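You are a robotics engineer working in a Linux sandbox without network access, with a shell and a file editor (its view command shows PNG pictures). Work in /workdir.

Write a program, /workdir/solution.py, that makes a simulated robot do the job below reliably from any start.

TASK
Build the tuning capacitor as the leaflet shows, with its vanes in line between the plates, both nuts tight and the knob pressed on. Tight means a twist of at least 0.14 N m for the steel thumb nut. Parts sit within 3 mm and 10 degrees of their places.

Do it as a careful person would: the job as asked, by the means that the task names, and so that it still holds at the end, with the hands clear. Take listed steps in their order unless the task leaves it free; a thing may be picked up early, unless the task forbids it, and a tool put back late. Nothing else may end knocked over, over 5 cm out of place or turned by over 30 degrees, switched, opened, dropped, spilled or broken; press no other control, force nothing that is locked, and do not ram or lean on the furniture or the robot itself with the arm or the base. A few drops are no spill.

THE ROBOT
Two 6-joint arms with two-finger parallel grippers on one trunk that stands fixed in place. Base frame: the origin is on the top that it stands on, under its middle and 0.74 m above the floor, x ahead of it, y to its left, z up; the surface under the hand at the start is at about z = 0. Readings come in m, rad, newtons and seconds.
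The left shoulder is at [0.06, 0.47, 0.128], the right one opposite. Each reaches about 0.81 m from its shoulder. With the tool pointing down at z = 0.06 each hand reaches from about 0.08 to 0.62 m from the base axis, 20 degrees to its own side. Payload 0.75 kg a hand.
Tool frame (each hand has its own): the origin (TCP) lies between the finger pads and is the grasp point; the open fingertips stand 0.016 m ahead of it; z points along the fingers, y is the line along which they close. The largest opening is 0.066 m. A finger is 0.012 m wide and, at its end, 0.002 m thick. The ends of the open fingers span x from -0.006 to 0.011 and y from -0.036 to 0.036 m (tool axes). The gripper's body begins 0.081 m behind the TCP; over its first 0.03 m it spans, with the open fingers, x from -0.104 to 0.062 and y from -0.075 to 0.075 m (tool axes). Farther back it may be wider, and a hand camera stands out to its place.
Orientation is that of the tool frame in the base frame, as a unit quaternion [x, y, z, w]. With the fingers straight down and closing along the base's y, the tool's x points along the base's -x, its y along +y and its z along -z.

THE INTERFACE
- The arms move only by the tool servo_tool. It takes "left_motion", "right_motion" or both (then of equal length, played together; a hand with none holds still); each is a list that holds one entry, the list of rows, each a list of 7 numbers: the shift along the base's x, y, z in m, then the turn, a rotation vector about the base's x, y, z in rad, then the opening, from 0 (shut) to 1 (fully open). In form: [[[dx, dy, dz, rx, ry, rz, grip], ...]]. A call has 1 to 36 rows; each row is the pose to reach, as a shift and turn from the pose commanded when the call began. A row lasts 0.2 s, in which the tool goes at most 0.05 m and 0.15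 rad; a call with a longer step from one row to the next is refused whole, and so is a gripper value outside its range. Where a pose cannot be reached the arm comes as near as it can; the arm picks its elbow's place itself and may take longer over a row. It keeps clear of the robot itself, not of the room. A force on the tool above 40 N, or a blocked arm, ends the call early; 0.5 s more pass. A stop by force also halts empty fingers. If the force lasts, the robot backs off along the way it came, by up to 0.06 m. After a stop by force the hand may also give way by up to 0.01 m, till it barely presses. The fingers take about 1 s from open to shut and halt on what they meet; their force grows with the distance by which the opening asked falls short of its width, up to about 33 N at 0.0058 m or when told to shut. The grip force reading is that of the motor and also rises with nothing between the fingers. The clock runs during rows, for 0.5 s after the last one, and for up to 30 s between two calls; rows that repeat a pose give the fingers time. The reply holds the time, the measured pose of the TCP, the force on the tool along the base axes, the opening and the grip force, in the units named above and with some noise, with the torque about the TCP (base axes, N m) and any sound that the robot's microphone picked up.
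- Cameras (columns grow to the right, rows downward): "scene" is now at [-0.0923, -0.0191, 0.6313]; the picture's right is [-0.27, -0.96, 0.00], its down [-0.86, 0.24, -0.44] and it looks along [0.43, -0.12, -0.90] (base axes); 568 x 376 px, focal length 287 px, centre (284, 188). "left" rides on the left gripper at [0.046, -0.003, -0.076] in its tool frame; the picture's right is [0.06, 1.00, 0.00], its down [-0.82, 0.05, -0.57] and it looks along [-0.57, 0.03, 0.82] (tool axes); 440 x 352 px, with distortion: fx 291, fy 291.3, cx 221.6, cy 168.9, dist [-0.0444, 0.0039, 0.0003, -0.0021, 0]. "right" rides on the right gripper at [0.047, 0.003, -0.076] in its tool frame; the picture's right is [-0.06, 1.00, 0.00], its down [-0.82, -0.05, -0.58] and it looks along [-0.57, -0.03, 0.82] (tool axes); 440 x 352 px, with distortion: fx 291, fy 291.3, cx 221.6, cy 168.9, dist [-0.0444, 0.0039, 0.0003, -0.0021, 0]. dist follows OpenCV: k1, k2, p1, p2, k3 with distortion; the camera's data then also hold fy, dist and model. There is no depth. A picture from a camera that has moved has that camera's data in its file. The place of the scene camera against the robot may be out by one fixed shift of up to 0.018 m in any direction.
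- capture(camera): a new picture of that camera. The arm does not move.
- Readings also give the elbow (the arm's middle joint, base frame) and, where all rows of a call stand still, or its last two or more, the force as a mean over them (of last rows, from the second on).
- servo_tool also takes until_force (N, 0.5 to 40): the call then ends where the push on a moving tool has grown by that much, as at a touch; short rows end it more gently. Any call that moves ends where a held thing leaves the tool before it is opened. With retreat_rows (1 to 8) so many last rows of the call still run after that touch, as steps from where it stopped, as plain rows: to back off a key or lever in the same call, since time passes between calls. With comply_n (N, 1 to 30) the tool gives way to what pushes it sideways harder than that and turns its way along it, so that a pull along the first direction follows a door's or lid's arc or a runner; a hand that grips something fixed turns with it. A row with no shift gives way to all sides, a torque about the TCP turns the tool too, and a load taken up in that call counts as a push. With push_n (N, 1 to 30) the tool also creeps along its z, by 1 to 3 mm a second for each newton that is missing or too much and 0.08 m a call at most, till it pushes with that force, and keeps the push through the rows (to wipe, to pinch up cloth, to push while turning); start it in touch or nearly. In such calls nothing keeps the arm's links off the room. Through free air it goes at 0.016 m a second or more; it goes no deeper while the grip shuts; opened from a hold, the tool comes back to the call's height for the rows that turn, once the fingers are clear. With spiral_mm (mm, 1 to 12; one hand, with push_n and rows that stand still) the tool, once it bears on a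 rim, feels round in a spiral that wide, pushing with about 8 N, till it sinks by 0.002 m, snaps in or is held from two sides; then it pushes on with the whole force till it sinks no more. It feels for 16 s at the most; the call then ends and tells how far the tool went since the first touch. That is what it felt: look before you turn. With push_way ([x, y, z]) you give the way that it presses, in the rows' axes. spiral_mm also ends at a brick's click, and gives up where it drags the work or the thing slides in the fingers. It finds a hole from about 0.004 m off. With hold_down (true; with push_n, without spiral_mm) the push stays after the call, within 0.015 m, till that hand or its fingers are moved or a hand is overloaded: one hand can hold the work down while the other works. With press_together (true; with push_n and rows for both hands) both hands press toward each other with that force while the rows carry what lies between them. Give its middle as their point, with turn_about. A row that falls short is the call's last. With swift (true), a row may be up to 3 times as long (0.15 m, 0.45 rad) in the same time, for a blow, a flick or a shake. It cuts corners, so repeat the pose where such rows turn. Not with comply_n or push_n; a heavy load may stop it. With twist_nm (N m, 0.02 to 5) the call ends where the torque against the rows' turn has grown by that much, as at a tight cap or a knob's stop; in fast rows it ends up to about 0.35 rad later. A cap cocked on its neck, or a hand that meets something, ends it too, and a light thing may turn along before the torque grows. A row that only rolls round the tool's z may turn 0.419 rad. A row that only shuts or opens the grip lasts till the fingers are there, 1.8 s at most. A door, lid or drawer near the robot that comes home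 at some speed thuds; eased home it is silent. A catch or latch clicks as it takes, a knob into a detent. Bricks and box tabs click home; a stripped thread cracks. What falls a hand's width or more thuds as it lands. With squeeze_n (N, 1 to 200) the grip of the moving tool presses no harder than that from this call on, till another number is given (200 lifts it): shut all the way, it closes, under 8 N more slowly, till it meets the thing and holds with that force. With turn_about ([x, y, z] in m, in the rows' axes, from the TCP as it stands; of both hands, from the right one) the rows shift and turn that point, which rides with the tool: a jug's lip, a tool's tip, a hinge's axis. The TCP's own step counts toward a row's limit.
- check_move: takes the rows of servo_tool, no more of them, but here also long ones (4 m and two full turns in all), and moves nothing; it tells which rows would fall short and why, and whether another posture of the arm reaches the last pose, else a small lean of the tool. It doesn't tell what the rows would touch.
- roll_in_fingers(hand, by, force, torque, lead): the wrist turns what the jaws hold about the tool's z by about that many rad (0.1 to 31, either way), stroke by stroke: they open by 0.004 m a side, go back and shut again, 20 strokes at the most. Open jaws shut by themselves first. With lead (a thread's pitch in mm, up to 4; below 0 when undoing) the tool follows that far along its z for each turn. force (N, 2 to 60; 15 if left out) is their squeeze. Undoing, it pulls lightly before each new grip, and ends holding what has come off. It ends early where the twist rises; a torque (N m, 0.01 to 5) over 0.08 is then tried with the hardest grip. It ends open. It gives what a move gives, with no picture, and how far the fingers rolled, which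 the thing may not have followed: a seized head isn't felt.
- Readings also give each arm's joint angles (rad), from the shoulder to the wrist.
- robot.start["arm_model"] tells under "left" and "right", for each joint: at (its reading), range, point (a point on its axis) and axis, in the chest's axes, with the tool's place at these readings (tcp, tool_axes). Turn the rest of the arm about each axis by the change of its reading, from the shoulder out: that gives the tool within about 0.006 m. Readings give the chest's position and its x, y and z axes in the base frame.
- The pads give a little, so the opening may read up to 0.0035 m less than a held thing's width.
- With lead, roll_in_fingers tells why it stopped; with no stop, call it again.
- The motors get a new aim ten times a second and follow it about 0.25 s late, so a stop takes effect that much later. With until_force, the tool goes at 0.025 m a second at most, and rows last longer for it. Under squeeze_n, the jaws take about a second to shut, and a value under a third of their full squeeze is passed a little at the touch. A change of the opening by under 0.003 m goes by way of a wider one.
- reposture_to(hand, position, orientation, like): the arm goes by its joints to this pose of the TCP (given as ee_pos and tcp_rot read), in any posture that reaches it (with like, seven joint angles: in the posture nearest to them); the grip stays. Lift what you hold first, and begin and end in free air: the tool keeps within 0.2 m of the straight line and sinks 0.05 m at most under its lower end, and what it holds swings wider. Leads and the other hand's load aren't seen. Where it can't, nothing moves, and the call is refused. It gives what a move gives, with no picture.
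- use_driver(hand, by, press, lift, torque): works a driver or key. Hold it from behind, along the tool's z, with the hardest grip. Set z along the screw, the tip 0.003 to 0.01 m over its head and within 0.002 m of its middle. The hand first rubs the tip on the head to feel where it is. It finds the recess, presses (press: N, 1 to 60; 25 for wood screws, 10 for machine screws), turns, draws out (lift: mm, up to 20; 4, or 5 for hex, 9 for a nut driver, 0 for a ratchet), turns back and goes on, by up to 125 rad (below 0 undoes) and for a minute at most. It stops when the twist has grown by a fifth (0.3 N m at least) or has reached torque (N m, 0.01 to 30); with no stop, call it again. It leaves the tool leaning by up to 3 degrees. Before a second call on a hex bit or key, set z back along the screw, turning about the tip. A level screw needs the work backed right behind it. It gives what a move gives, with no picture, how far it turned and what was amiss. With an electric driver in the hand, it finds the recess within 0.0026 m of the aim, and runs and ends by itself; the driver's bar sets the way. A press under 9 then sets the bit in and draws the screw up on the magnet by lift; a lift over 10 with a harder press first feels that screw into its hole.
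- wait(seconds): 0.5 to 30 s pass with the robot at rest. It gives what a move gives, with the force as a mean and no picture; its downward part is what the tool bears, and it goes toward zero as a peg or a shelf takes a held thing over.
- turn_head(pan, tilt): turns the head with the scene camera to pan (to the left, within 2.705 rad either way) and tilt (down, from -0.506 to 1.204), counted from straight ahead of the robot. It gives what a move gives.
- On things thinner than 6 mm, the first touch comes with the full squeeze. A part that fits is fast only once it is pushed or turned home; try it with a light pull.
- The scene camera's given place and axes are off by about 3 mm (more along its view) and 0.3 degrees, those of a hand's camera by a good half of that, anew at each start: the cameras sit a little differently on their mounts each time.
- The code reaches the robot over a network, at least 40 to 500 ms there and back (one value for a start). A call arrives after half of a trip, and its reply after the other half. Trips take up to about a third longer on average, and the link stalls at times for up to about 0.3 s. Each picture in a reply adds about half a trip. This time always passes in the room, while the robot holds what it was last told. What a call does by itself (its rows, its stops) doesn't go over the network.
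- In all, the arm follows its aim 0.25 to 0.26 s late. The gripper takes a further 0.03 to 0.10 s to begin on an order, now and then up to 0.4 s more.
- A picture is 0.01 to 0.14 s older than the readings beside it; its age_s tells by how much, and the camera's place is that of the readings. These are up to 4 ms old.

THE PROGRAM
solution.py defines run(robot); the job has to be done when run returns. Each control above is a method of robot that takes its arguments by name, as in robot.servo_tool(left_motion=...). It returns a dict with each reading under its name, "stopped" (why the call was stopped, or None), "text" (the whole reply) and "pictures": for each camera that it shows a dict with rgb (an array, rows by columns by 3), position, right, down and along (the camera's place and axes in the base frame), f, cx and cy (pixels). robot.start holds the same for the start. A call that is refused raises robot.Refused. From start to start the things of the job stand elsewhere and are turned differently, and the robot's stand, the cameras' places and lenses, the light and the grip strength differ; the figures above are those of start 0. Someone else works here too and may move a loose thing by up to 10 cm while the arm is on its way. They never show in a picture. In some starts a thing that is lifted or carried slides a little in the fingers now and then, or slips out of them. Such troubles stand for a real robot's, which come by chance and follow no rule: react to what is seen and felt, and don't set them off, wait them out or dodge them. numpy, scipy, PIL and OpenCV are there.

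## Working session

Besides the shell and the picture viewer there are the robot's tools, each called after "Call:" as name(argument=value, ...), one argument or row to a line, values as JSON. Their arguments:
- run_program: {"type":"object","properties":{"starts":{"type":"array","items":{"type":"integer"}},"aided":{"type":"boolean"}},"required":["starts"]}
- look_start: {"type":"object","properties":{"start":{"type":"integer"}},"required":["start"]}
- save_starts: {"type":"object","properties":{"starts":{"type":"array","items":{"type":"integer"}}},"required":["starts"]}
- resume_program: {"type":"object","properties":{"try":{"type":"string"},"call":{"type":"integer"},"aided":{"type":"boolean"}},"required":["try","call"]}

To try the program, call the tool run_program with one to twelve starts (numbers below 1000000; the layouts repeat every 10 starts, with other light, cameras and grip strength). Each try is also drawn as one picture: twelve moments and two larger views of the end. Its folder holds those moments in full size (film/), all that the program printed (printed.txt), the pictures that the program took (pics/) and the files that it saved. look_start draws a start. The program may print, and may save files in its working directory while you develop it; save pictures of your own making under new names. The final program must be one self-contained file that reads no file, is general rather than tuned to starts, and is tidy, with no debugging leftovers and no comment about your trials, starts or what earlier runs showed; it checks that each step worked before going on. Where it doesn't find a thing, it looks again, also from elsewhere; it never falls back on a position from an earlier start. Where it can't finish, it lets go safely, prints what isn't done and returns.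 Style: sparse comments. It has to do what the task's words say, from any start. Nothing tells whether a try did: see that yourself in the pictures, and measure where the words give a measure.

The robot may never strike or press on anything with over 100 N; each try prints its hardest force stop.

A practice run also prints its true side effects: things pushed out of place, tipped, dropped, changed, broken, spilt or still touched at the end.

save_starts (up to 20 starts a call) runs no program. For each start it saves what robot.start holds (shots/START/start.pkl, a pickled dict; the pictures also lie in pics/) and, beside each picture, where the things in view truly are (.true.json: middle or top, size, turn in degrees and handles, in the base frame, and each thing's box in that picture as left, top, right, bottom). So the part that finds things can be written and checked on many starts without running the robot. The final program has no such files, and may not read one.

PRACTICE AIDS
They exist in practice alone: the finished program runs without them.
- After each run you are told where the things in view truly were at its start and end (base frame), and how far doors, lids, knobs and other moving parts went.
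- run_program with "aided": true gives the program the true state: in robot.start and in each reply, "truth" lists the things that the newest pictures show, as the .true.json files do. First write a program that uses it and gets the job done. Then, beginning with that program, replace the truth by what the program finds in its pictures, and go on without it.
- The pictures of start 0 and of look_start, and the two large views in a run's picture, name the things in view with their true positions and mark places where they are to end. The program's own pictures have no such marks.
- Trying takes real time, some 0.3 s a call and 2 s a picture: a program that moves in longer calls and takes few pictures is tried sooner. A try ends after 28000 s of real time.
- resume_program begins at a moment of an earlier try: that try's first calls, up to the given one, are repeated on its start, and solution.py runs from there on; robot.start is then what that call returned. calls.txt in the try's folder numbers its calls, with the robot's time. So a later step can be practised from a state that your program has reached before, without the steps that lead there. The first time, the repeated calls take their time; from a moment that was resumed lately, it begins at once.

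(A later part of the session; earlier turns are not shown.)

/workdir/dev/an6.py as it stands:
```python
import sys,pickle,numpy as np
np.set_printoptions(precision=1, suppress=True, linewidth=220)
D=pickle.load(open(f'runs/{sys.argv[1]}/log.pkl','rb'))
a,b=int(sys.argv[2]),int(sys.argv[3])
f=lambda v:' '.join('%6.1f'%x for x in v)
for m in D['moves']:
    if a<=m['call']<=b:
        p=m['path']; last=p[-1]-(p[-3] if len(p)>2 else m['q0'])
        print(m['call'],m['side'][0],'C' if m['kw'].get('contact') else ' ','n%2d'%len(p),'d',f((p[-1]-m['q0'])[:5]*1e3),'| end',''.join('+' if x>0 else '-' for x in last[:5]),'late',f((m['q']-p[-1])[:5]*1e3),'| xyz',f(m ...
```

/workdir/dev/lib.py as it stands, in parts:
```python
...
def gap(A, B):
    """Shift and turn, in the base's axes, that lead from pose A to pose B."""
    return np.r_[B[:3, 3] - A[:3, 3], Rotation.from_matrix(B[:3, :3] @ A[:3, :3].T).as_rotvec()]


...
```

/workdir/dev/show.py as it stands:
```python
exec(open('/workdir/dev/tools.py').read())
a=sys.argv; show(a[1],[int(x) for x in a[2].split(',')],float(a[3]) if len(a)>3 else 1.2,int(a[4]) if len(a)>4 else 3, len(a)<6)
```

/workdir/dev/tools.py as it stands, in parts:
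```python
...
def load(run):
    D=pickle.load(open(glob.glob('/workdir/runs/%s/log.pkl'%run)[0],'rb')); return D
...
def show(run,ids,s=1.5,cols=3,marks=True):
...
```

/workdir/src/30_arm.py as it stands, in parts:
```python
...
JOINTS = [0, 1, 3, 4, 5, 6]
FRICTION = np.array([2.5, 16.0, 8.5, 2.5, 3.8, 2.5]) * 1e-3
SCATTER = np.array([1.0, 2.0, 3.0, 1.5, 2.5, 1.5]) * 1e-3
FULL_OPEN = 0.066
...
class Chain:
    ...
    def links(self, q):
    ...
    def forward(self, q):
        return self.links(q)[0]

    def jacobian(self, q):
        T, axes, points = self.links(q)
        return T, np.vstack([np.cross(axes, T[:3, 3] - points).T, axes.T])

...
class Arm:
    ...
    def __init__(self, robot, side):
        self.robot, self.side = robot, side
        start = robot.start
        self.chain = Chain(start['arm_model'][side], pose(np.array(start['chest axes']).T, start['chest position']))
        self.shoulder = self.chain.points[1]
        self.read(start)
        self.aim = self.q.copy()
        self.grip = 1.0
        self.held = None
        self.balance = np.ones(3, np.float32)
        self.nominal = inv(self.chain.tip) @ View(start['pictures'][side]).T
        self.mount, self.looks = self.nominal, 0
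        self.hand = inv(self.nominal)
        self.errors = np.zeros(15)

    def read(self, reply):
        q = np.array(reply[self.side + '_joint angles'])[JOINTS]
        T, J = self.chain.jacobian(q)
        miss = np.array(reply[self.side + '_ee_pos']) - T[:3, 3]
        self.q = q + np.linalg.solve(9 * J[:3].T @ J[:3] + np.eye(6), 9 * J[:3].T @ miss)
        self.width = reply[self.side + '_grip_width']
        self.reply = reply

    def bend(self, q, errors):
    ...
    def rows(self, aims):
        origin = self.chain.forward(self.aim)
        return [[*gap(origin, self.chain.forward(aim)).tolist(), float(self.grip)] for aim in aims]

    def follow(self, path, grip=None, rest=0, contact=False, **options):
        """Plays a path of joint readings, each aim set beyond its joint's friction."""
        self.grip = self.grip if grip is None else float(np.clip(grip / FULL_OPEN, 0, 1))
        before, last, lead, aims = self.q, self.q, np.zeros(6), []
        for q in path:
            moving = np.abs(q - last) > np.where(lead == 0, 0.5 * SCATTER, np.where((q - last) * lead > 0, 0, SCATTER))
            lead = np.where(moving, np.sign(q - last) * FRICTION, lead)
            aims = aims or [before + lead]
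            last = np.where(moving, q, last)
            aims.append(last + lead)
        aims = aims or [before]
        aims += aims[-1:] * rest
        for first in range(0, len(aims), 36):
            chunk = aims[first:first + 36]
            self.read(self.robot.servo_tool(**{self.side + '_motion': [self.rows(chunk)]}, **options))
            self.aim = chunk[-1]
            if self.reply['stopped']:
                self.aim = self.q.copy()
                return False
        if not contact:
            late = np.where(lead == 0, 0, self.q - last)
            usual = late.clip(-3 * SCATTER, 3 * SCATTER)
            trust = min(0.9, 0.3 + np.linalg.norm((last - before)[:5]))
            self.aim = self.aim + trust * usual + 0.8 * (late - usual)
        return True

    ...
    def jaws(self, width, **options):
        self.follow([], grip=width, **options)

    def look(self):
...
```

```bash
cd /workdir && sed -n '/^\[86 /,$p' runs/007_start9/printed.txt | grep -v "^$" | cut -c1-150 | sed 's/  */ /g' | grep -v "approach\|jaws\|refine"; python3 - <<'E'
import pickle,numpy as np,json
S=pickle.load(open('shots/0/start.pkl','rb')); print(np.array(S['arm_model']['left']['range']).round(2).tolist())
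E
python3 dev/show.py 007_start9 22,27,29,32,39,45 1.2 3
```

```text
[86 201s] settle n=4 miss 0.17 dz -0.6
[90 207s] settle n=3 miss 1.95 dz 1.7
[92 209s] held v26 0.74 w18.3 at [ 2.83 -0.21 23.47] by [-0.55 -0.21 0.06 -0.01 0.38 18.08] in foot [ -99.17 -236.18 0.31]
[94 216s] move z 169.4 miss [ 1.71 -0.08 -9.42 -16.57 9.34 -3.77] F [ -5.9 -12.9 -5.6]
[95 216s] held v27 0.77 w18.3 at [ 2.92 -0.22 23.5 ] by [ 0.09 -0.02 0.03 0.25 1.86 0.54] in foot [-15.61 -0.57 137.4 ]
[95 216s] cal v27 True 0.86 n243 cost 3.0 top moved [-0. 0.22 0.05]
[97 218s] held v28 0.81 w18.3 at [ 2.93 -0.27 23.51] by [ 0.01 -0.04 0. -0. 0.67 0.14] in foot [-18.52 -0.83 125.87]
[97 218s] cal v28 True 0.92 n222 cost 1.0 top moved [0.1 0.03 0.04]
[104 231s] settle n=7 miss 0.87 dz 0.6
[105 232s] move z 148.0 miss [-0.27 -1.09 -0.92 0.78 0.17 1.68] F [0.4 2.3 4.2]
[106 232s] held v29 0.77 w18.3 at [ 2.93 -0.24 23.52] by [ 0. 0.02 0.01 0.33 0.46 -0.05] in foot [-17.41 -1.42 115.39]
[107 235s] move z 125.5 miss [-0.24 -1.5 -1.35 3.94 -0.43 1.67] F [1.1 1.6 4.2]
[108 235s] held v30 0.68 w18.3 at [ 2.93 -0.11 23.52] by [-0.01 0.14 0.01 0.71 -0.45 -0.12] in foot [-17.18 -1.3 93. ]
[109 238s] move z 105.3 miss [-0.55 -1.02 0.38 6.88 -1.53 2.56] F [0.7 3.4 4.7]
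[110 238s] held v31 0.70 w18.3 at [ 2.89 -0.13 23.54] by [-0.03 -0.03 0.02 -0.4 -0.29 0.39] in foot [-17.64 -1.22 72.88]
[111 241s] move z 84.4 miss [-0.56 -0.99 1.45 8.04 -0.32 0.99] F [0.4 4.2 5.1]
[112 241s] held v32 0.73 w18.3 at [ 2.88 -0.1 23.56] by [-0.01 0.03 0.02 -0.02 -0.07 0.34] in foot [-17.55 -1.16 51.71]
[113 244s] move z 71.3 miss [-0.56 -0.96 2.38 9.22 -0.69 0.68] F [0.3 3.7 5.2]
[114 244s] held v33 0.69 w18.3 at [ 2.86 -0.11 23.57] by [-0.02 -0. 0.01 -0.58 -0.12 -0.28] in foot [-17.37 -0.84 38.89]
[118 250s] cal v34 True 0.92 n353 cost 0.6 top moved [-0.1 0.03 0.08]
[118 250s] STEP vane
[123 259s] move z 177.7 miss [-0.95 -0.91 9.25 11.77 27.45 0.66] F [4.1 7.4 1.9]
[133 274s] settle n=3 miss 0.33 dz -1.4
[135 277s] settle n=1 miss 0.64 dz 1.0
[137 278s] held v38 0.82 w18.7 at [ 2.62 0.19 22.5 ] by [-0.58 0.19 -0.05 -0.51 -0.79 -0.87] in foot [ -11.08 -237.67 0.77]
[139 285s] move z 169.9 miss [ 2.04 0.31 -7.94 -18.29 3.13 -3.79] F [ -3.3 -13.8 -5.2]
[140 285s] held v39 0.76 w18.7 at [ 2.52 -0.04 22.55] by [ -0.1 -0.23 0.05 -2.47 1.42 -12.27] in foot [-15.19 0.17 138.74]
[140 285s] cal v39 True 0.79 n88 cost 1.6 top moved [-0.12 -0.04 -0. ]
[142 288s] held v40 0.75 w18.7 at [ 2.51 -0.08 22.58] by [-0.01 -0.04 0.03 -1.42 -0.3 -0.68] in foot [-16.61 -1.8 125.31]
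[142 288s] cal v40 True 0.85 n109 cost 2.5 top moved [-0.2 -0.12 -0.03]
[143 291s] settle n=1 miss 0.27 dz 0.9
[144 293s] move z 149.0 miss [-0.42 -1.78 1.03 0.65 -1.14 0.54] F [0.6 1.5 4.5]
[145 293s] held v41 0.78 w18.7 at [ 2.52 -0.07 22.59] by [0.01 0. 0.01 0.12 0.39 0.17] in foot [-17.85 -1.87 117.2 ]
[146 295s] move z 125.5 miss [-0.11 -2.01 -0.46 0.27 -0.42 0.13] F [-0.4 3.1 4.7]
[147 295s] held v42 0.73 w18.7 at [ 2.66 0.01 22.58] by [ 0.15 0.09 -0.01 1.55 -3.27 -4.59] in foot [-17.94 -1.86 94.04]
[148 298s] move z 105.3 miss [-0.21 -1.54 1.35 5.73 -4.08 -1.44] F [0.6 3.6 5.1]
[149 298s] held v43 0.73 w18.7 at [ 2.75 0.13 22.53] by [ 0.09 0.12 -0.05 2.02 -1.56 17.4 ] in foot [-17.48 -1.65 73.55]
[150 301s] move z 85.1 miss [-0. -1.47 1.19 4.49 -1.17 -2.04] F [0.1 4. 5.8]
[151 301s] held v44 0.67 w18.7 at [ 2.78 0.07 22.51] by [ 0.02 -0.06 -0.02 0.39 -0.46 4. ] in foot [-17.53 -1.6 53.68]
[155 308s] cal v45 True 0.90 n310 cost 0.5 top moved [-0.03 -0.06 -0.04]
real 657.8997247219086 cpu 46.888671947
[[-3.05, 3.05], [-1.82, 1.22], [0.0, 0.0], [0.03, 3.11], [-3.05, 3.05], [-1.83, 2.2], [-3.05, 3.05]]
```

View /tmp/m.png

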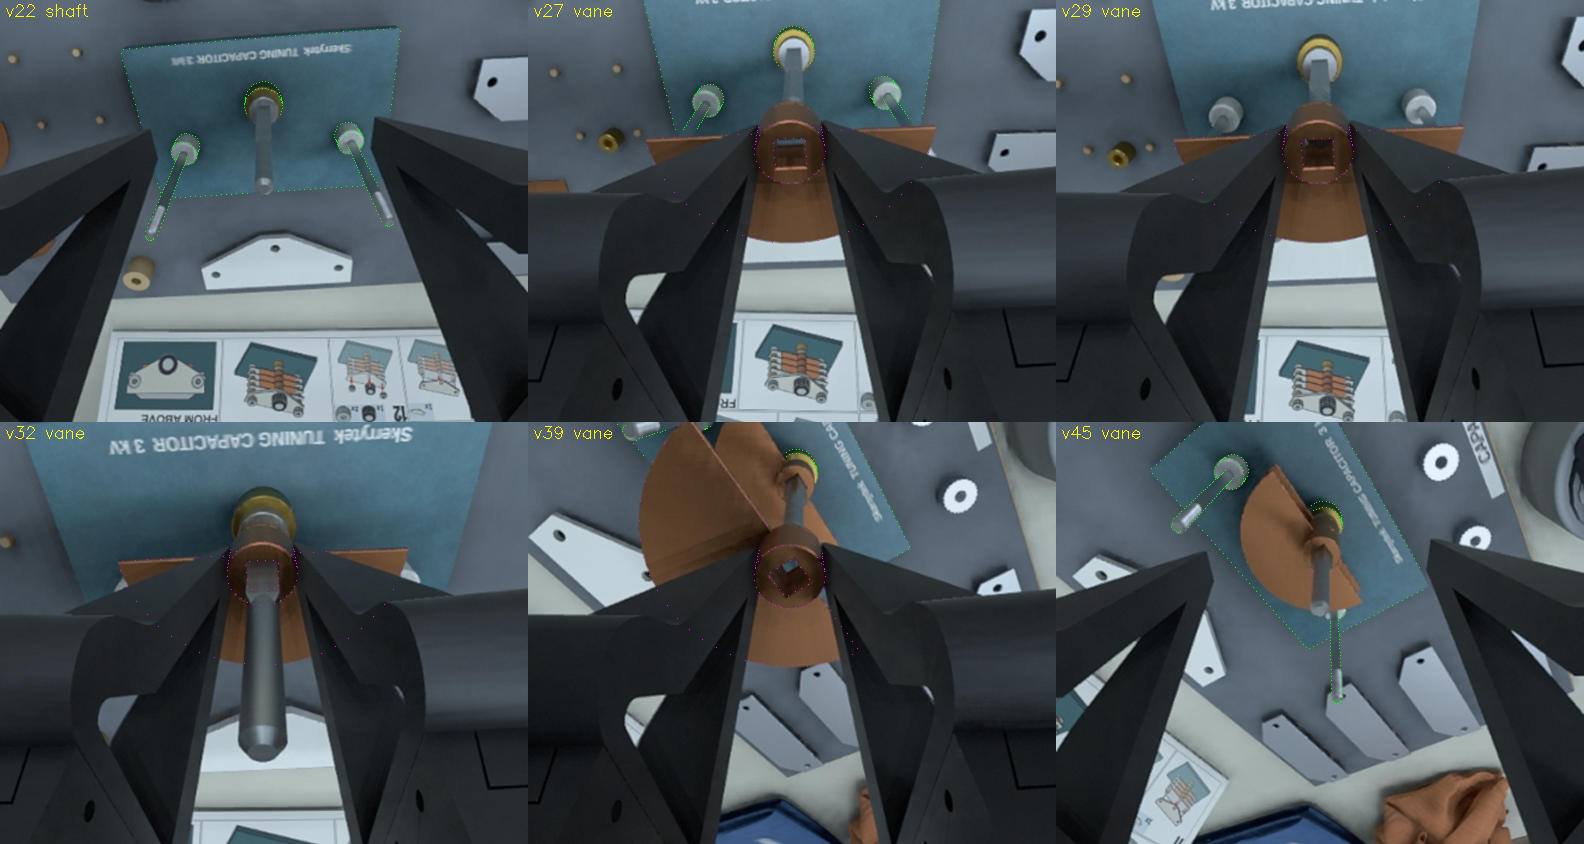

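```bash
cd /workdir
python3 - <<'E'
s=open('src/30_arm.py').read()
s=s.replace("""FRICTION = np.array([2.5, 16.0, 8.5, 2.5, 3.8, 2.5]) * 1e-3
""","""FRICTION = np.array([2.2, 16.0, 6.3, 2.5, 3.6, 2.0]) * 1e-3
GIVE = np.array([0.0, 7.1, 3.1, 0.0, 10.0, 0.0]) * 1e-3
""")
s=s.replace("""    def jacobian(self, q):
        T, axes, points = self.links(q)
""","""    def command(self, q):
        \"\"\"The pose to ask for so that the joints sag to these readings.\"\"\"
        _, axes, points = self.links(q)
        upper, whole, fore = (np.cross(points[k] - points[j], axes[j])[2] for j, k in ((1, 2), (1, 4), (2, 4)))
        return self.forward(q - [0, 0.027 * whole + 0.028 * upper, 0.02 * fore, 0, 0, 0])

    def strain(self, q, force, torque):
        \"\"\"How far the motors' aims lead their joints, for those joints whose torque tells it.\"\"\"
        _, axes, points = self.links(q)
        return -GIVE * np.r_[np.cross(axes[:3], points[4] - points[:3]) @ np.add(force, [0, 0, 1.4]), axes[3:] @ torque]

    def jacobian(self, q):
        T, axes, points = self.links(q)
""")
s=s.replace("""        self.width = reply[self.side + '_grip_width']
        self.reply = reply
""","""        self.strain = self.chain.strain(self.q, reply[self.side + '_wrist_force'], reply[self.side + '_torque'])
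        self.width = reply[self.side + '_grip_width']
        self.reply = reply

    def take_over(self, reply):
        \"\"\"Goes on from wherever a call of the robot's own has left the arm.\"\"\"
        self.read(reply)
        self.aim = self.q + self.strain
""")
s=s.replace("""        self.read(start)
        self.aim = self.q.copy()
""","""        self.take_over(start)
""")
s=s.replace("""        origin = self.chain.forward(self.aim)
        return [[*gap(origin, self.chain.forward(aim)).tolist(), float(self.grip)] for aim in aims]
""","""        origin = self.chain.command(self.aim)
        return [[*gap(origin, self.chain.command(aim)).tolist(), float(self.grip)] for aim in aims]
""")
s=s.replace("""        aims = aims or [before]
""","""        aims = aims or [self.aim if contact else before]
""")
s=s.replace("""                self.aim = self.q.copy()
                return False
        if not contact:
            late = np.where(lead == 0, 0, self.q - last)
""","""                self.take_over(self.reply)
                return False
        if not contact:
            sliding = (lead != 0) & ((GIVE == 0) | (self.strain * lead > 0.6 * lead ** 2))
            late = np.where(sliding, self.q - last, (GIVE > 0) * (self.q + self.strain - self.aim))
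""")
s=s.replace("""        self.follow([], grip=width, **options)
""","""        self.follow([], grip=width, contact=True, **options)
""")
open('src/30_arm.py','w').write(s)
E
grep -n "aims or\|def jaws" -A2 src/30_arm.py
```

```text
133:            aims = aims or [before + lead]
134-            last = np.where(moving, q, last)
135-            aims.append(last + lead)
136:        aims = aims or [self.aim if contact else before]
137-        aims += aims[-1:] * rest
138-        for first in range(0, len(aims), 36):
--
196:    def jaws(self, width, **options):
197-        self.follow([], grip=width, contact=True, **options)
198-
```

```bash
cd /workdir && ls -la . src dev runs && wc -l src/*.py
```

```text
.:
total 104
drwxr-xr-x  9 agent agent  4096 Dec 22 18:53 .
drwxr-xr-x 22 root  root   4096 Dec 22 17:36 ..
drwx------  3 agent agent  4096 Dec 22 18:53 .config
drwxr-xr-x  2 agent agent  4096 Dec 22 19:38 dev
drwxr-xr-x  2 agent agent  4096 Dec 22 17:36 pics
drwxr-xr-x 19 agent agent  4096 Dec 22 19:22 runs
drwxr-xr-x 22 agent agent  4096 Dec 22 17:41 shots
-rw-r--r--  1 agent agent 63499 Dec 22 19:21 solution.py
drwxr-xr-x  2 agent agent  4096 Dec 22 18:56 src
drwxr-xr-x  3 agent agent  4096 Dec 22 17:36 start0

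dev:
total 936
drwxr-xr-x 2 agent agent   4096 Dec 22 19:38 .
drwxr-xr-x 9 agent agent   4096 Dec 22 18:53 ..
-rw-r--r-- 1 agent agent    893 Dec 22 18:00 an1.py
-rw-r--r-- 1 agent agent    615 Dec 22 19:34 an10.py
-rw-r--r-- 1 agent agent   1992 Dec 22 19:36 an11.py
-rw-r--r-- 1 agent agent   1348 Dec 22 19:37 an12.py
-rw-r--r-- 1 agent agent   2277 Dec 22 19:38 an13.py
-rw-r--r-- 1 agent agent 635985 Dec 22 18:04 an2.pkl
-rw-r--r-- 1 agent agent   1351 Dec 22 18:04 an2.py
-rw-r--r-- 1 agent agent   1872 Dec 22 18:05 an3.py
-rw-r--r-- 1 agent agent   1630 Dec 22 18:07 an4.py
-rw-r--r-- 1 agent agent    801 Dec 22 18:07 an5.py
-rw-r--r-- 1 agent agent    592 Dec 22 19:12 an6.py
-rw-r--r-- 1 agent agent    862 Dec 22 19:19 an7.py
-rw-r--r-- 1 agent agent   1978 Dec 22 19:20 an8.py
-rw-r--r-- 1 agent agent   1122 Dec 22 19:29 an9.py
-rw-r--r-- 1 agent agent   1873 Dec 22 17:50 base0.py
-rw-r--r-- 1 agent agent    232 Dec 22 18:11 build.py
-rw-r--r-- 1 agent agent   3048 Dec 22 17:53 exp1.py
-rw-r--r-- 1 agent agent   3606 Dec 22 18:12 exp2.py
-rw-r--r-- 1 agent agent   1763 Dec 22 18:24 exp3.py
-rw-r--r-- 1 agent agent    997 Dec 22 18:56 exp4.py
-rw-r--r-- 1 agent agent   1657 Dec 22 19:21 exp5.py
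-rw-r--r-- 1 agent agent   1114 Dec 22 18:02 geo1.py
-rw-r--r-- 1 agent agent 110654 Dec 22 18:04 geo2.pkl
-rw-r--r-- 1 agent agent   2200 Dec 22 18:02 geo2.py
-rw-r--r-- 1 agent agent   3227 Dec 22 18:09 geo3.py
-rw-r--r-- 1 agent agent   2093 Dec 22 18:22 geo4.py
-rw-r--r-- 1 agent agent   5183 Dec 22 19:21 hooks.py
-rw-r--r-- 1 agent agent   1248 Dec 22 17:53 kin0.py
-rw-r--r-- 1 agent agent  56655 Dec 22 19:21 lib.py
-rw-r--r-- 1 agent agent    752 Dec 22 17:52 mont.py
-rw-r--r-- 1 agent agent    172 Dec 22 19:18 show.py
-rw-r--r-- 1 agent agent   4689 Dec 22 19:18 tools.py
-rw-r--r-- 1 agent agent   8684 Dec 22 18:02 vis0.py

runs:
total 76
drwxr-xr-x 19 agent agent 4096 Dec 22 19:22 .
drwxr-xr-x  9 agent agent 4096 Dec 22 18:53 ..
drwxr-xr-x  3 agent agent 4096 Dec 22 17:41 002_start1
drwxr-xr-x  4 agent agent 4096 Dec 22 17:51 003_start0
drwxr-xr-x  4 agent agent 4096 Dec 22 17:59 004_start0
drwxr-xr-x  4 agent agent 4096 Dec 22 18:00 004_start1
drwxr-xr-x  4 agent agent 4096 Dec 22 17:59 004_start3
drwxr-xr-x  4 agent agent 4096 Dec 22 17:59 004_start6
drwxr-xr-x  4 agent agent 4096 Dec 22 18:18 005_start0
drwxr-xr-x  4 agent agent 4096 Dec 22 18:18 005_start10
drwxr-xr-x  4 agent agent 4096 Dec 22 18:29 006_start0
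drwxr-xr-x  4 agent agent 4096 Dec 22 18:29 006_start1
drwxr-xr-x  4 agent agent 4096 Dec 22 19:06 007_start0
drwxr-xr-x  4 agent agent 4096 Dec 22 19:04 007_start3
drwxr-xr-x  4 agent agent 4096 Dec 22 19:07 007_start6
drwxr-xr-x  4 agent agent 4096 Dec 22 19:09 007_start9
drwxr-xr-x  4 agent agent 4096 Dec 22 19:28 008_start0
drwxr-xr-x  4 agent agent 4096 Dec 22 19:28 008_start3
drwxr-xr-x  4 agent agent 4096 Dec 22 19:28 008_start6

src:
total 72
drwxr-xr-x 2 agent agent  4096 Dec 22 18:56 .
drwxr-xr-x 9 agent agent  4096 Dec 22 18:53 ..
-rw-r--r-- 1 agent agent  1957 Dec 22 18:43 10_math.py
-rw-r--r-- 1 agent agent 16189 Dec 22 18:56 20_vision.py
-rw-r--r-- 1 agent agent 11919 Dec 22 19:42 30_arm.py
-rw-r--r-- 1 agent agent  3560 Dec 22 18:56 40_parts.py
-rw-r--r-- 1 agent agent 12973 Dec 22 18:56 50_world.py
-rw-r--r-- 1 agent agent 11196 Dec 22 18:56 60_skills.py
   91 src/10_math.py
  337 src/20_vision.py
  261 src/30_arm.py
   67 src/40_parts.py
  274 src/50_world.py
  235 src/60_skills.py
 1265 total
```

```bash
cd /workdir && cat src/10_math.py src/20_vision.py
```

```text
"""Builds the tuning capacitor: shaft, plates, vanes, sleeves, end plate, nuts and knob."""
from functools import lru_cache

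import cv2
import numpy as np
from scipy.spatial import ConvexHull
from scipy.spatial.transform import Rotation

MM = 1e-3
DEG = np.pi / 180


class Trouble(Exception):
    """A step could not be done."""


def unit(v):
    return v / np.maximum(np.linalg.norm(v, axis=-1, keepdims=True), 1e-12)


def wrap(angle, period=2 * np.pi):
    return (angle + period / 2) % period - period / 2


def turn(vector):
    return cv2.Rodrigues(np.array(vector, float))[0]


def pose(R=np.eye(3), t=(0, 0, 0)):
    T = np.eye(4)
    T[:3, :3], T[:3, 3] = R, t
    return T


def shift(x=0.0, y=0.0, z=0.0):
    return pose(t=(x, y, z))


def spin(yaw):
    return pose(turn([0, 0, yaw]))


def pitch(angle):
    return pose(turn([0, angle, 0]))


def inv(T):
    return pose(T[:3, :3].T, -T[:3, :3].T @ T[:3, 3])


def act(T, points):
    return np.asarray(points) @ T[:3, :3].T + T[:3, 3]


def exp6(x):
    return pose(turn(x[3:]), x[:3])


def log6(T):
    return np.r_[T[:3, 3], Rotation.from_matrix(T[:3, :3]).as_rotvec()]


def gap(A, B):
    """Shift and turn, in the base's axes, that lead from pose A to pose B."""
    return np.r_[B[:3, 3] - A[:3, 3], Rotation.from_matrix(B[:3, :3] @ A[:3, :3].T).as_rotvec()]


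def yaw_of(T):
    return np.arctan2(T[1, 0], T[0, 0])


def tilt_of(T):
    return np.arccos(np.clip(T[2, 2], -1, 1))


def spread(xy, z, tilt, yaw):
    """Covariance of a pose in its own axes, from deviations in mm and degrees."""
    xy, tilt = np.broadcast_to(xy, 2), np.broadcast_to(tilt, 2)
    return np.diag(np.r_[xy * MM, z * MM, tilt * DEG, yaw * DEG] ** 2)


def apart(A, B):
    return np.linalg.norm(A[:2, 3] - B[:2, 3])


DOWN = pitch(np.pi)


def pointing_down(x, y, z, yaw=0.0, lean=0.0):
    """A tool pose whose camera looks along the yaw."""
    return shift(x, y, z) @ spin(yaw) @ pitch(-lean) @ DOWN


# ---------------------------------------------------------------- pictures and edge models

GREY = np.float32([0.33, 0.34, 0.33])


def contrast(D):
    grey = D @ GREY
    return np.sqrt(grey ** 2 + 3 * ((D - grey[..., None]) ** 2).sum(-1))


class View:
    """A picture with its lens, its camera's pose and a mask of what the robot does not hide."""

    def __init__(self, picture):
        self.rgb = np.ascontiguousarray(picture['rgb'])
        self.img = cv2.GaussianBlur(self.rgb.astype(np.float32), (0, 0), 0.6)
        self.h, self.w = self.rgb.shape[:2]
        self.f = np.array([picture['f'], picture.get('fy', picture['f'])])
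        self.c = np.array([picture['cx'], picture['cy']]) - 0.5
        self.dist = np.array(picture.get('dist', np.zeros(5)), float)
        axes = np.c_[picture['right'], picture['down'], picture['along']]
        self.T = pose(Rotation.from_matrix(axes).as_matrix(), picture['position'])
        self.free = np.ones((self.h, self.w), np.uint8)
        self.balance = np.ones(3, np.float32)
        self.maps = None

    def px(self, P):
        z = np.maximum(P[..., 2], 1e-3)
        x, y = np.clip(P[..., 0] / z, -2, 2), np.clip(P[..., 1] / z, -2, 2)
        k1, k2, p1, p2, k3 = self.dist
        r = x * x + y * y
        bent = [x * k + 2 * p1 * x * y + p2 * (r + 2 * x * x), y * k + p1 * (r + 2 * y * y) + 2 * p2 * x * y]
        return np.stack(bent, -1) * self.f + self.c

    def rays(self, uv):
        K = np.array([[self.f[0], 0, self.c[0]], [0, self.f[1], self.c[1]], [0, 0, 1]])
        n = cv2.undistortPoints(np.array(uv, float).reshape(-1, 1, 2), K, self.dist)[:, 0]
        return np.c_[n, np.ones(len(n))]

    def project(self, points):
        return self.px(act(inv(self.T), points))

    def on_level(self, uv, z):
        d = self.rays(uv) @ self.T[:3, :3].T
        return self.T[:3, 3] + d * ((z - self.T[2, 3]) / np.minimum(d[:, 2:], -1e-3))

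    def sample(self, uv):
        uv = uv.astype(np.float32)
        return cv2.remap(self.img, uv[..., 0], uv[..., 1], cv2.INTER_CUBIC, borderMode=cv2.BORDER_REPLICATE)

    def sees(self, uv):
        u, v = np.rint(uv[..., 0]).astype(int), np.rint(uv[..., 1]).astype(int)
        inside = (u > 1) & (u < self.w - 2) & (v > 1) & (v < self.h - 2)
        return inside & (self.free[v.clip(0, self.h - 1), u.clip(0, self.w - 1)] > 0)

    def hide(self, points, margin):
        """Masks the hull of these points (camera axes)."""
        hull = cv2.convexHull(np.rint(self.px(points)).astype(np.int32))
        cv2.fillConvexPoly(self.free, hull, 0)
        cv2.polylines(self.free, [hull], True, 0, 2 * margin + 1)
        self.maps = None

    def edge_maps(self):
        if self.maps is None:
            gx, gy = (cv2.Sobel(self.img, cv2.CV_32F, *k, scale=0.125) for k in ((1, 0), (0, 1)))
            slope = [contrast(gx * np.float32(np.cos(a)) + gy * np.float32(np.sin(a)))
                     for a in np.arange(8) * np.pi / 8]
            self.maps = []
            for k in range(8):
                m = (slope[k] - slope[k - 4]).clip(0)
                m = np.where(self.free > 0, m / (m + 5), 0.2).astype(np.float32)
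                self.maps.append(np.pad(cv2.GaussianBlur(m, (0, 0), 1.0), 80, constant_values=0.2))
        return self.maps


def ring(x, y, r, n):
    a = (np.arange(n) + 0.5) * 2 * np.pi / n
    return np.c_[x + r * np.cos(a), y + r * np.sin(a)]


def box(a, b, x=0.0, y=0.0):
    return [(x - a, y - b), (x + a, y - b), (x + a, y + b), (x - a, y + b)]


class Solid:
    """An upright convex prism (outline, anticlockwise) or cylinder (x, y, r), sizes in mm.

    use names the edges to look for: far top rim, crease of the top, base, sides, holes.
    """

    def __init__(self, shape, z0, z1, holes=(), use='tcbsh', step=2.5):
        self.shape = np.array(shape, float) * MM
        self.z0, self.z1, self.use, self.step = z0 * MM, z1 * MM, use, step * MM
        self.round = self.shape.ndim == 1
        self.poly = ring(*self.shape, 16) if self.round else self.shape
        self.out = unit((np.roll(self.poly, -1, 0) - self.poly)[:, ::-1] * [1, -1])
        self.rim = self.trace(self.shape)
        self.holes = [self.trace(np.array(h, float) * MM) for h in holes]
        self.normals = np.vstack([np.c_[self.out, np.zeros(len(self.out))], [0, 0, 1], [0, 0, -1]])
        self.offsets = np.r_[(self.out * self.poly).sum(1), self.z1, -self.z0]
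        rim = self.rim[0][::2] if self.round else np.vstack([self.rim[0], self.poly])
        levels = np.linspace(self.z1, self.z0, int((self.z1 - self.z0) / 0.008) + 1)
        self.cloud = np.vstack([np.c_[rim, np.full(len(rim), z)] for z in levels])

    def trace(self, shape):
        if shape.ndim == 1:
            p = ring(*shape, int(max(16, 2 * np.pi * shape[2] / self.step)))
            return p, unit(p - shape[:2])
        points, normals = [], []
        for a, b in zip(shape, np.roll(shape, -1, 0)):
            n = int(max(1, np.linalg.norm(b - a) / self.step + 0.37))
            points.append(a + (b - a) * ((np.arange(n) + 0.5) / n)[:, None])
            normals.append(np.tile(unit((b - a)[::-1] * [1, -1]), (n, 1)))
        return np.vstack(points), np.vstack(normals)

    def edges(self, eye):
        """Rows of point, tangent and whether that edge shows from the eye."""
        def level(p, n, z, on):
            return np.c_[p, np.full(len(p), z), -n[:, 1], n[:, 0], np.zeros(len(p)), on & np.ones(len(p), bool)]
        p, n = self.rim
        near = ((eye[:2] - p) * n).sum(1) > 0
        top, base = eye[2] > self.z1, eye[2] < self.z0
        rows = [level(p, n, self.z1, np.where(near, ('c' if top else 't') in self.use, top and 't' in self.use)),
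                level(p, n, self.z0, (near | base) & ('b' in self.use))]
        rows += [level(p, n, self.z1, top and 'h' in self.use) for p, n in self.holes]
        if self.round:
            d = eye[:2] - self.shape[:2]
            a = np.arctan2(d[1], d[0]) + np.array([-1, 1]) * np.arccos(min(1, self.shape[2] / np.linalg.norm(d)))
            sides, on = self.shape[:2] + self.shape[2] * np.c_[np.cos(a), np.sin(a)], np.ones(2, bool)
        else:
            facing = ((eye[:2] - self.poly) * self.out).sum(1) > 0
            sides, on = self.poly, facing != np.roll(facing, 1)
        k = int((self.z1 - self.z0) / self.step + 0.37)
        for z in self.z0 + (self.z1 - self.z0) * (np.arange(k) + 0.5) / max(k, 1):
            rows.append(np.c_[sides, np.tile([z, 0, 0, 1], (len(sides), 1)), on & ('s' in self.use)])
        return np.vstack(rows)

    def hides(self, P, eye, grow):
        a, b = P @ self.normals.T - self.offsets - grow, (eye - P) @ self.normals.T
        t = -a / np.where(np.abs(b) < 1e-12, 1e-12, b)
        return np.where(b < 0, t, 0).max(1).clip(0.005) < np.where(b >= 0, t, 1).min(1)

    def corners(self):
        return np.vstack([np.c_[self.poly, np.full(len(self.poly), z)] for z in (self.z0, self.z1)])


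class Model:
    """Solids, each with its pose in the model's frame; blockers only hide edges."""

    def __init__(self, solids, blockers=()):
        self.solids = [s if isinstance(s, tuple) else (s, np.eye(4)) for s in solids]
        self.blockers = list(blockers)

    def at(self, T):
        return [(s, T @ own) for s, own in self.solids]

    def behind(self, blockers):
        return Model(self.solids, self.blockers + blockers)

    def edges(self, eye):
        rows, owner = [], []
        for i, (s, T) in enumerate(self.solids):
            e = s.edges(act(inv(T), eye))
            rows.append(np.c_[act(T, e[:, :3]), e[:, 3:6] @ T[:3, :3].T, e[:, 6]])
            owner += [i] * len(e)
        E, owner = np.vstack(rows), np.array(owner)
        for i, (s, T) in enumerate(self.solids + self.blockers):
            test = np.flatnonzero((E[:, 6] > 0) & (owner != i))
            back = inv(T)
            grow = 0.25 * MM if i < len(self.solids) else 1.2 * MM
            E[test[s.hides(act(back, E[test, :3]), act(back, eye), grow)], 6] = 0
        return E

    def corners(self):
        return np.vstack([act(T, s.corners()) for s, T in self.solids])


def shown_edges(model, T):
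    E = model.edges(inv(T)[:3, 3])
    return E[E[:, 6] > 0]


def across(view, T, E):
    """Pixels of edge points and the unit normals there; T takes the model into the camera's axes."""
    P = act(T, E[:, :3])
    uv = view.px(P)
    along = unit(view.px(P + 1e-4 * E[:, 3:6] @ T[:3, :3].T) - uv)
    return uv, along[:, ::-1] * [1, -1], view.sees(uv) & (P[:, 2] > 0.02)


def find_edges(view, uv, normal, reach):
    steps = np.arange(-reach - 1.5, reach + 1.51, 0.5)
    line = uv[:, None] + steps[None, :, None] * normal[:, None]
    colours = sum(view.sample(line + k * normal[:, None, ::-1] * [1, -1]) for k in (-1, 0, 1)) / 3
    M, steps = contrast(colours[:, 2:] - colours[:, :-2]), steps[1:-1]
    peak = np.zeros_like(M, bool)
    peak[:, 1:-1] = (M[:, 1:-1] >= M[:, :-2]) & (M[:, 1:-1] > M[:, 2:])
    merit = np.where(peak, np.sqrt(M) * np.exp(-0.5 * (steps / reach) ** 2), 0)
    i, k = merit.argmax(1).clip(1, len(steps) - 2), np.arange(len(uv))
    a, b, c = M[k, i - 1], M[k, i], M[k, i + 1]
    found = uv + (steps[i] + (0.25 * (a - c) / np.minimum(a - 2 * b + c, -1e-6)).clip(-1, 1))[:, None] * normal
    return found, ((merit[k, i] > 0) & (b > 2.0) & view.sees(found)) * np.minimum(1, b / 8)


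class Fit:
    """Pose of a model in the camera's axes, its covariance, and how well the edges agree."""

    def __init__(self, T, cov, score=0.0, count=0, cost=0.0):
        self.T, self.cov, self.score, self.count, self.cost = T, cov, score, count, cost


def fit(view, model, prior, cov, start=None, reaches=(4, 3, 2, 1.5)):
    T = prior if start is None else start
    W = np.linalg.inv(cov)
    nudges = [exp6(d) for d in 1e-5 * np.eye(6)]
    for reach in reaches:
        E = shown_edges(model, T)
        uv, normal, seen = across(view, T, E)
        if seen.sum() < 6:
            return Fit(prior, cov)
        P, normal = E[seen, :3], normal[seen]
        found, weight = find_edges(view, uv[seen], normal, reach)
        J = np.stack([((view.px(act(T @ d, P)) - uv[seen]) * normal).sum(1) / 1e-5 for d in nudges], 1)
        for _ in range(3):
            miss = ((found - view.px(act(T, P))) * normal).sum(1)
            u = weight / (1 + (miss / max(0.35, reach / 4)) ** 2) / (0.3 + len(P) / 400)
            H = (J.T * u) @ J + W
            T = T @ exp6(np.linalg.solve(H, J.T @ (u * miss) - W @ log6(inv(prior) @ T)))
    moved = log6(inv(prior) @ T)
    return Fit(T, np.linalg.inv(H), (weight * (np.abs(miss) < 0.8)).mean(), len(P), moved @ W @ moved)


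def slide(view, model, T, reach):
    """The shift in the picture, within reach, that suits the model's edges best, and its merit."""
    E = shown_edges(model, T)
    uv, normal, seen = across(view, T, E)
    if seen.sum() < 6:
        return uv[:1].reshape(-1, 2).sum(0), np.zeros(2), 0.0
    bins = np.rint(np.arctan2(normal[:, 1], normal[:, 0]) * 8 / np.pi).astype(int) % 8
    maps, total = view.edge_maps(), np.zeros((2 * reach + 1,) * 2, np.float32)
    for (x, y), k in zip(np.rint(uv[seen]).astype(int) + 80, bins[seen]):
        total += maps[k][y - reach:y + reach + 1, x - reach:x + reach + 1]
    y, x = np.unravel_index(total.argmax(), total.shape)
    return np.median(uv[seen], 0), np.array([x - reach, y - reach]), total.max() / (seen.sum() + 5)


def search(view, model, prior, cov, reach, trials=(np.eye(4),), keep=2):
    """Fits a model that may lie some pixels off the prior, or turned as in one of the trials."""
    starts = []
    for trial in trials:
        T = prior @ trial
        middle, step, merit = slide(view, model, T, reach)
        if merit > 0:
            P = act(T, shown_edges(model, T)[:, :3])
            anchor = act(inv(T), P[np.argmin(np.linalg.norm(view.px(P) - middle, axis=1))])
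            here = view.px(act(T, anchor))
            J = np.stack([(view.px(act(T @ exp6(d), anchor)) - here) / 1e-5 for d in 1e-5 * np.eye(6)], 1)
            starts.append((merit, T @ exp6(cov @ J.T @ np.linalg.solve(J @ cov @ J.T + 0.1 * np.eye(2), step))))
    starts = [T for _, T in sorted(starts, key=lambda s: -s[0])[:keep]]
    fits = [fit(view, model, prior, cov, T, (5, 3, 2, 1.5, 1.5)) for T in starts + [prior]]
    return max(fits, key=lambda f: f.score * f.count / (f.count + 10) - 0.002 * f.cost)


def scan(view, kind, z, centre, size, step):
    """The best places for a part that rests at this height in a square: rows of merit, x, y and yaw."""
    half, rim = int(size / 2 / step) + 1, int(kind.radius / step) + 2
    axis = np.arange(-half - rim, half + rim + 1) * step
    grid = np.stack(np.meshgrid(axis + centre[0], axis + centre[1], [0.0], indexing='ij'), -1)[:, :, 0]
    maps, pixels, warped = view.edge_maps(), {}, {}
    best, best_yaw = np.zeros((2, 2 * half + 1, 2 * half + 1), np.float32)
    for yaw in kind.yaws(1.6 * step):
        T = inv(view.T) @ shift(*centre, z) @ spin(yaw)
        E = shown_edges(kind.standing, T)
        E = E[::len(E) // 70 + 1]
        normal = across(view, T, E)[1]
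        bins = np.rint(np.arctan2(normal[:, 1], normal[:, 0]) * 8 / np.pi).astype(int) % 8
        total = np.zeros_like(best)
        for (i, j, level), k in zip(np.rint(act(spin(yaw), E[:, :3]) / step).astype(int).tolist(), bins):
            if level not in pixels:
                pixels[level] = (view.project(grid + [0, 0, z + level * step]) + 80).astype(np.float32)
            if (level, k) not in warped:
                warped[level, k] = cv2.remap(maps[k], pixels[level], None, cv2.INTER_LINEAR, borderValue=0.2)
            total += warped[level, k][rim + i:rim + i + 2 * half + 1, rim + j:rim + j + 2 * half + 1]
        total /= len(E)
        best_yaw[total > best] = yaw
        best = np.maximum(best, total)
    i, j = np.nonzero(best >= cv2.dilate(best, np.ones((9, 9), np.uint8)))
    rows = np.c_[best[i, j], grid[i + rim, j + rim, :2], best_yaw[i, j]]
    return rows[np.argsort(-rows[:, 0])[:3]]


def tinted(view, tint):
    """Mask of the pixels whose hue and saturation lie within these bounds."""
    hue, saturation, value = cv2.split(cv2.cvtColor(view.img * view.balance / 255, cv2.COLOR_RGB2HSV))
    inside = (hue > tint[0]) & (hue < tint[1]) & (saturation > tint[2]) & (saturation < tint[3])
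    return (inside & (value > 0.08) & (view.free > 0)).astype(np.uint8)


def blobs(view, tint, z, least, most):
    """Where patches of this tint lie, if they are at height z and their area in square mm suits."""
    mask = cv2.morphologyEx(tinted(view, tint), cv2.MORPH_CLOSE, np.ones((3, 3), np.uint8))
    if least > 100:
        mask = cv2.morphologyEx(mask, cv2.MORPH_OPEN, np.ones((2, 2), np.uint8))
    count, _, stats, middles = cv2.connectedComponentsWithStats(mask)
    if count < 2:
        return np.zeros((0, 3))
    places = view.on_level(middles[1:], z)
    area = stats[1:, 4] * (act(inv(view.T), places)[:, 2] / view.f[0] / MM) ** 2
    return places[(area > least) & (area < most)]


class Fingers:
    """Three edges of each finger, in the tool's axes."""
    LINES = [((8.2, 1.96, 16), (18.92, 25.29, -37.48), 25, 0.08, 0.9),
             ((4.97, -0.35, 16), (-4.99, 0.17, 16), 8, 0.2, 0.85),
             ((-1.6, -0.16, 16), (-23.8, 6.07, -45), 30, 0.05, 0.9)]
    HULLS = [[(7.6, 0, 16.5), (8.2, 2, 16.2), (-3, 0, 16.8), (19, 25.3, -37.5), (20, 5, -41), (-26, 6.7, -51),
              (-26, 60, -51), (10, 60, -45)],
             [(22, 6, -43), (22, 60, -43), (0, 7, -66), (0, 60, -66)]]

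    def __init__(self, width):
        self.half = np.array([0, width / 2, 0])

    def edges(self, eye):
        rows = []
        for side in ([1, 1, 1], [1, -1, 1]):
            for a, b, n, t0, t1 in self.LINES:
                a, b = np.array(a) * MM, np.array(b) * MM
                P = (a + (b - a) * np.linspace(t0, t1, n)[:, None] + self.half) * side
                rows.append(np.c_[P, np.tile(unit((b - a) * side), (n, 1)), np.ones(n)])
        return np.vstack(rows)

    def hulls(self):
        return [(np.array(h) * MM + self.half) * side for side in ([1, 1, 1], [1, -1, 1]) for h in self.HULLS]
```

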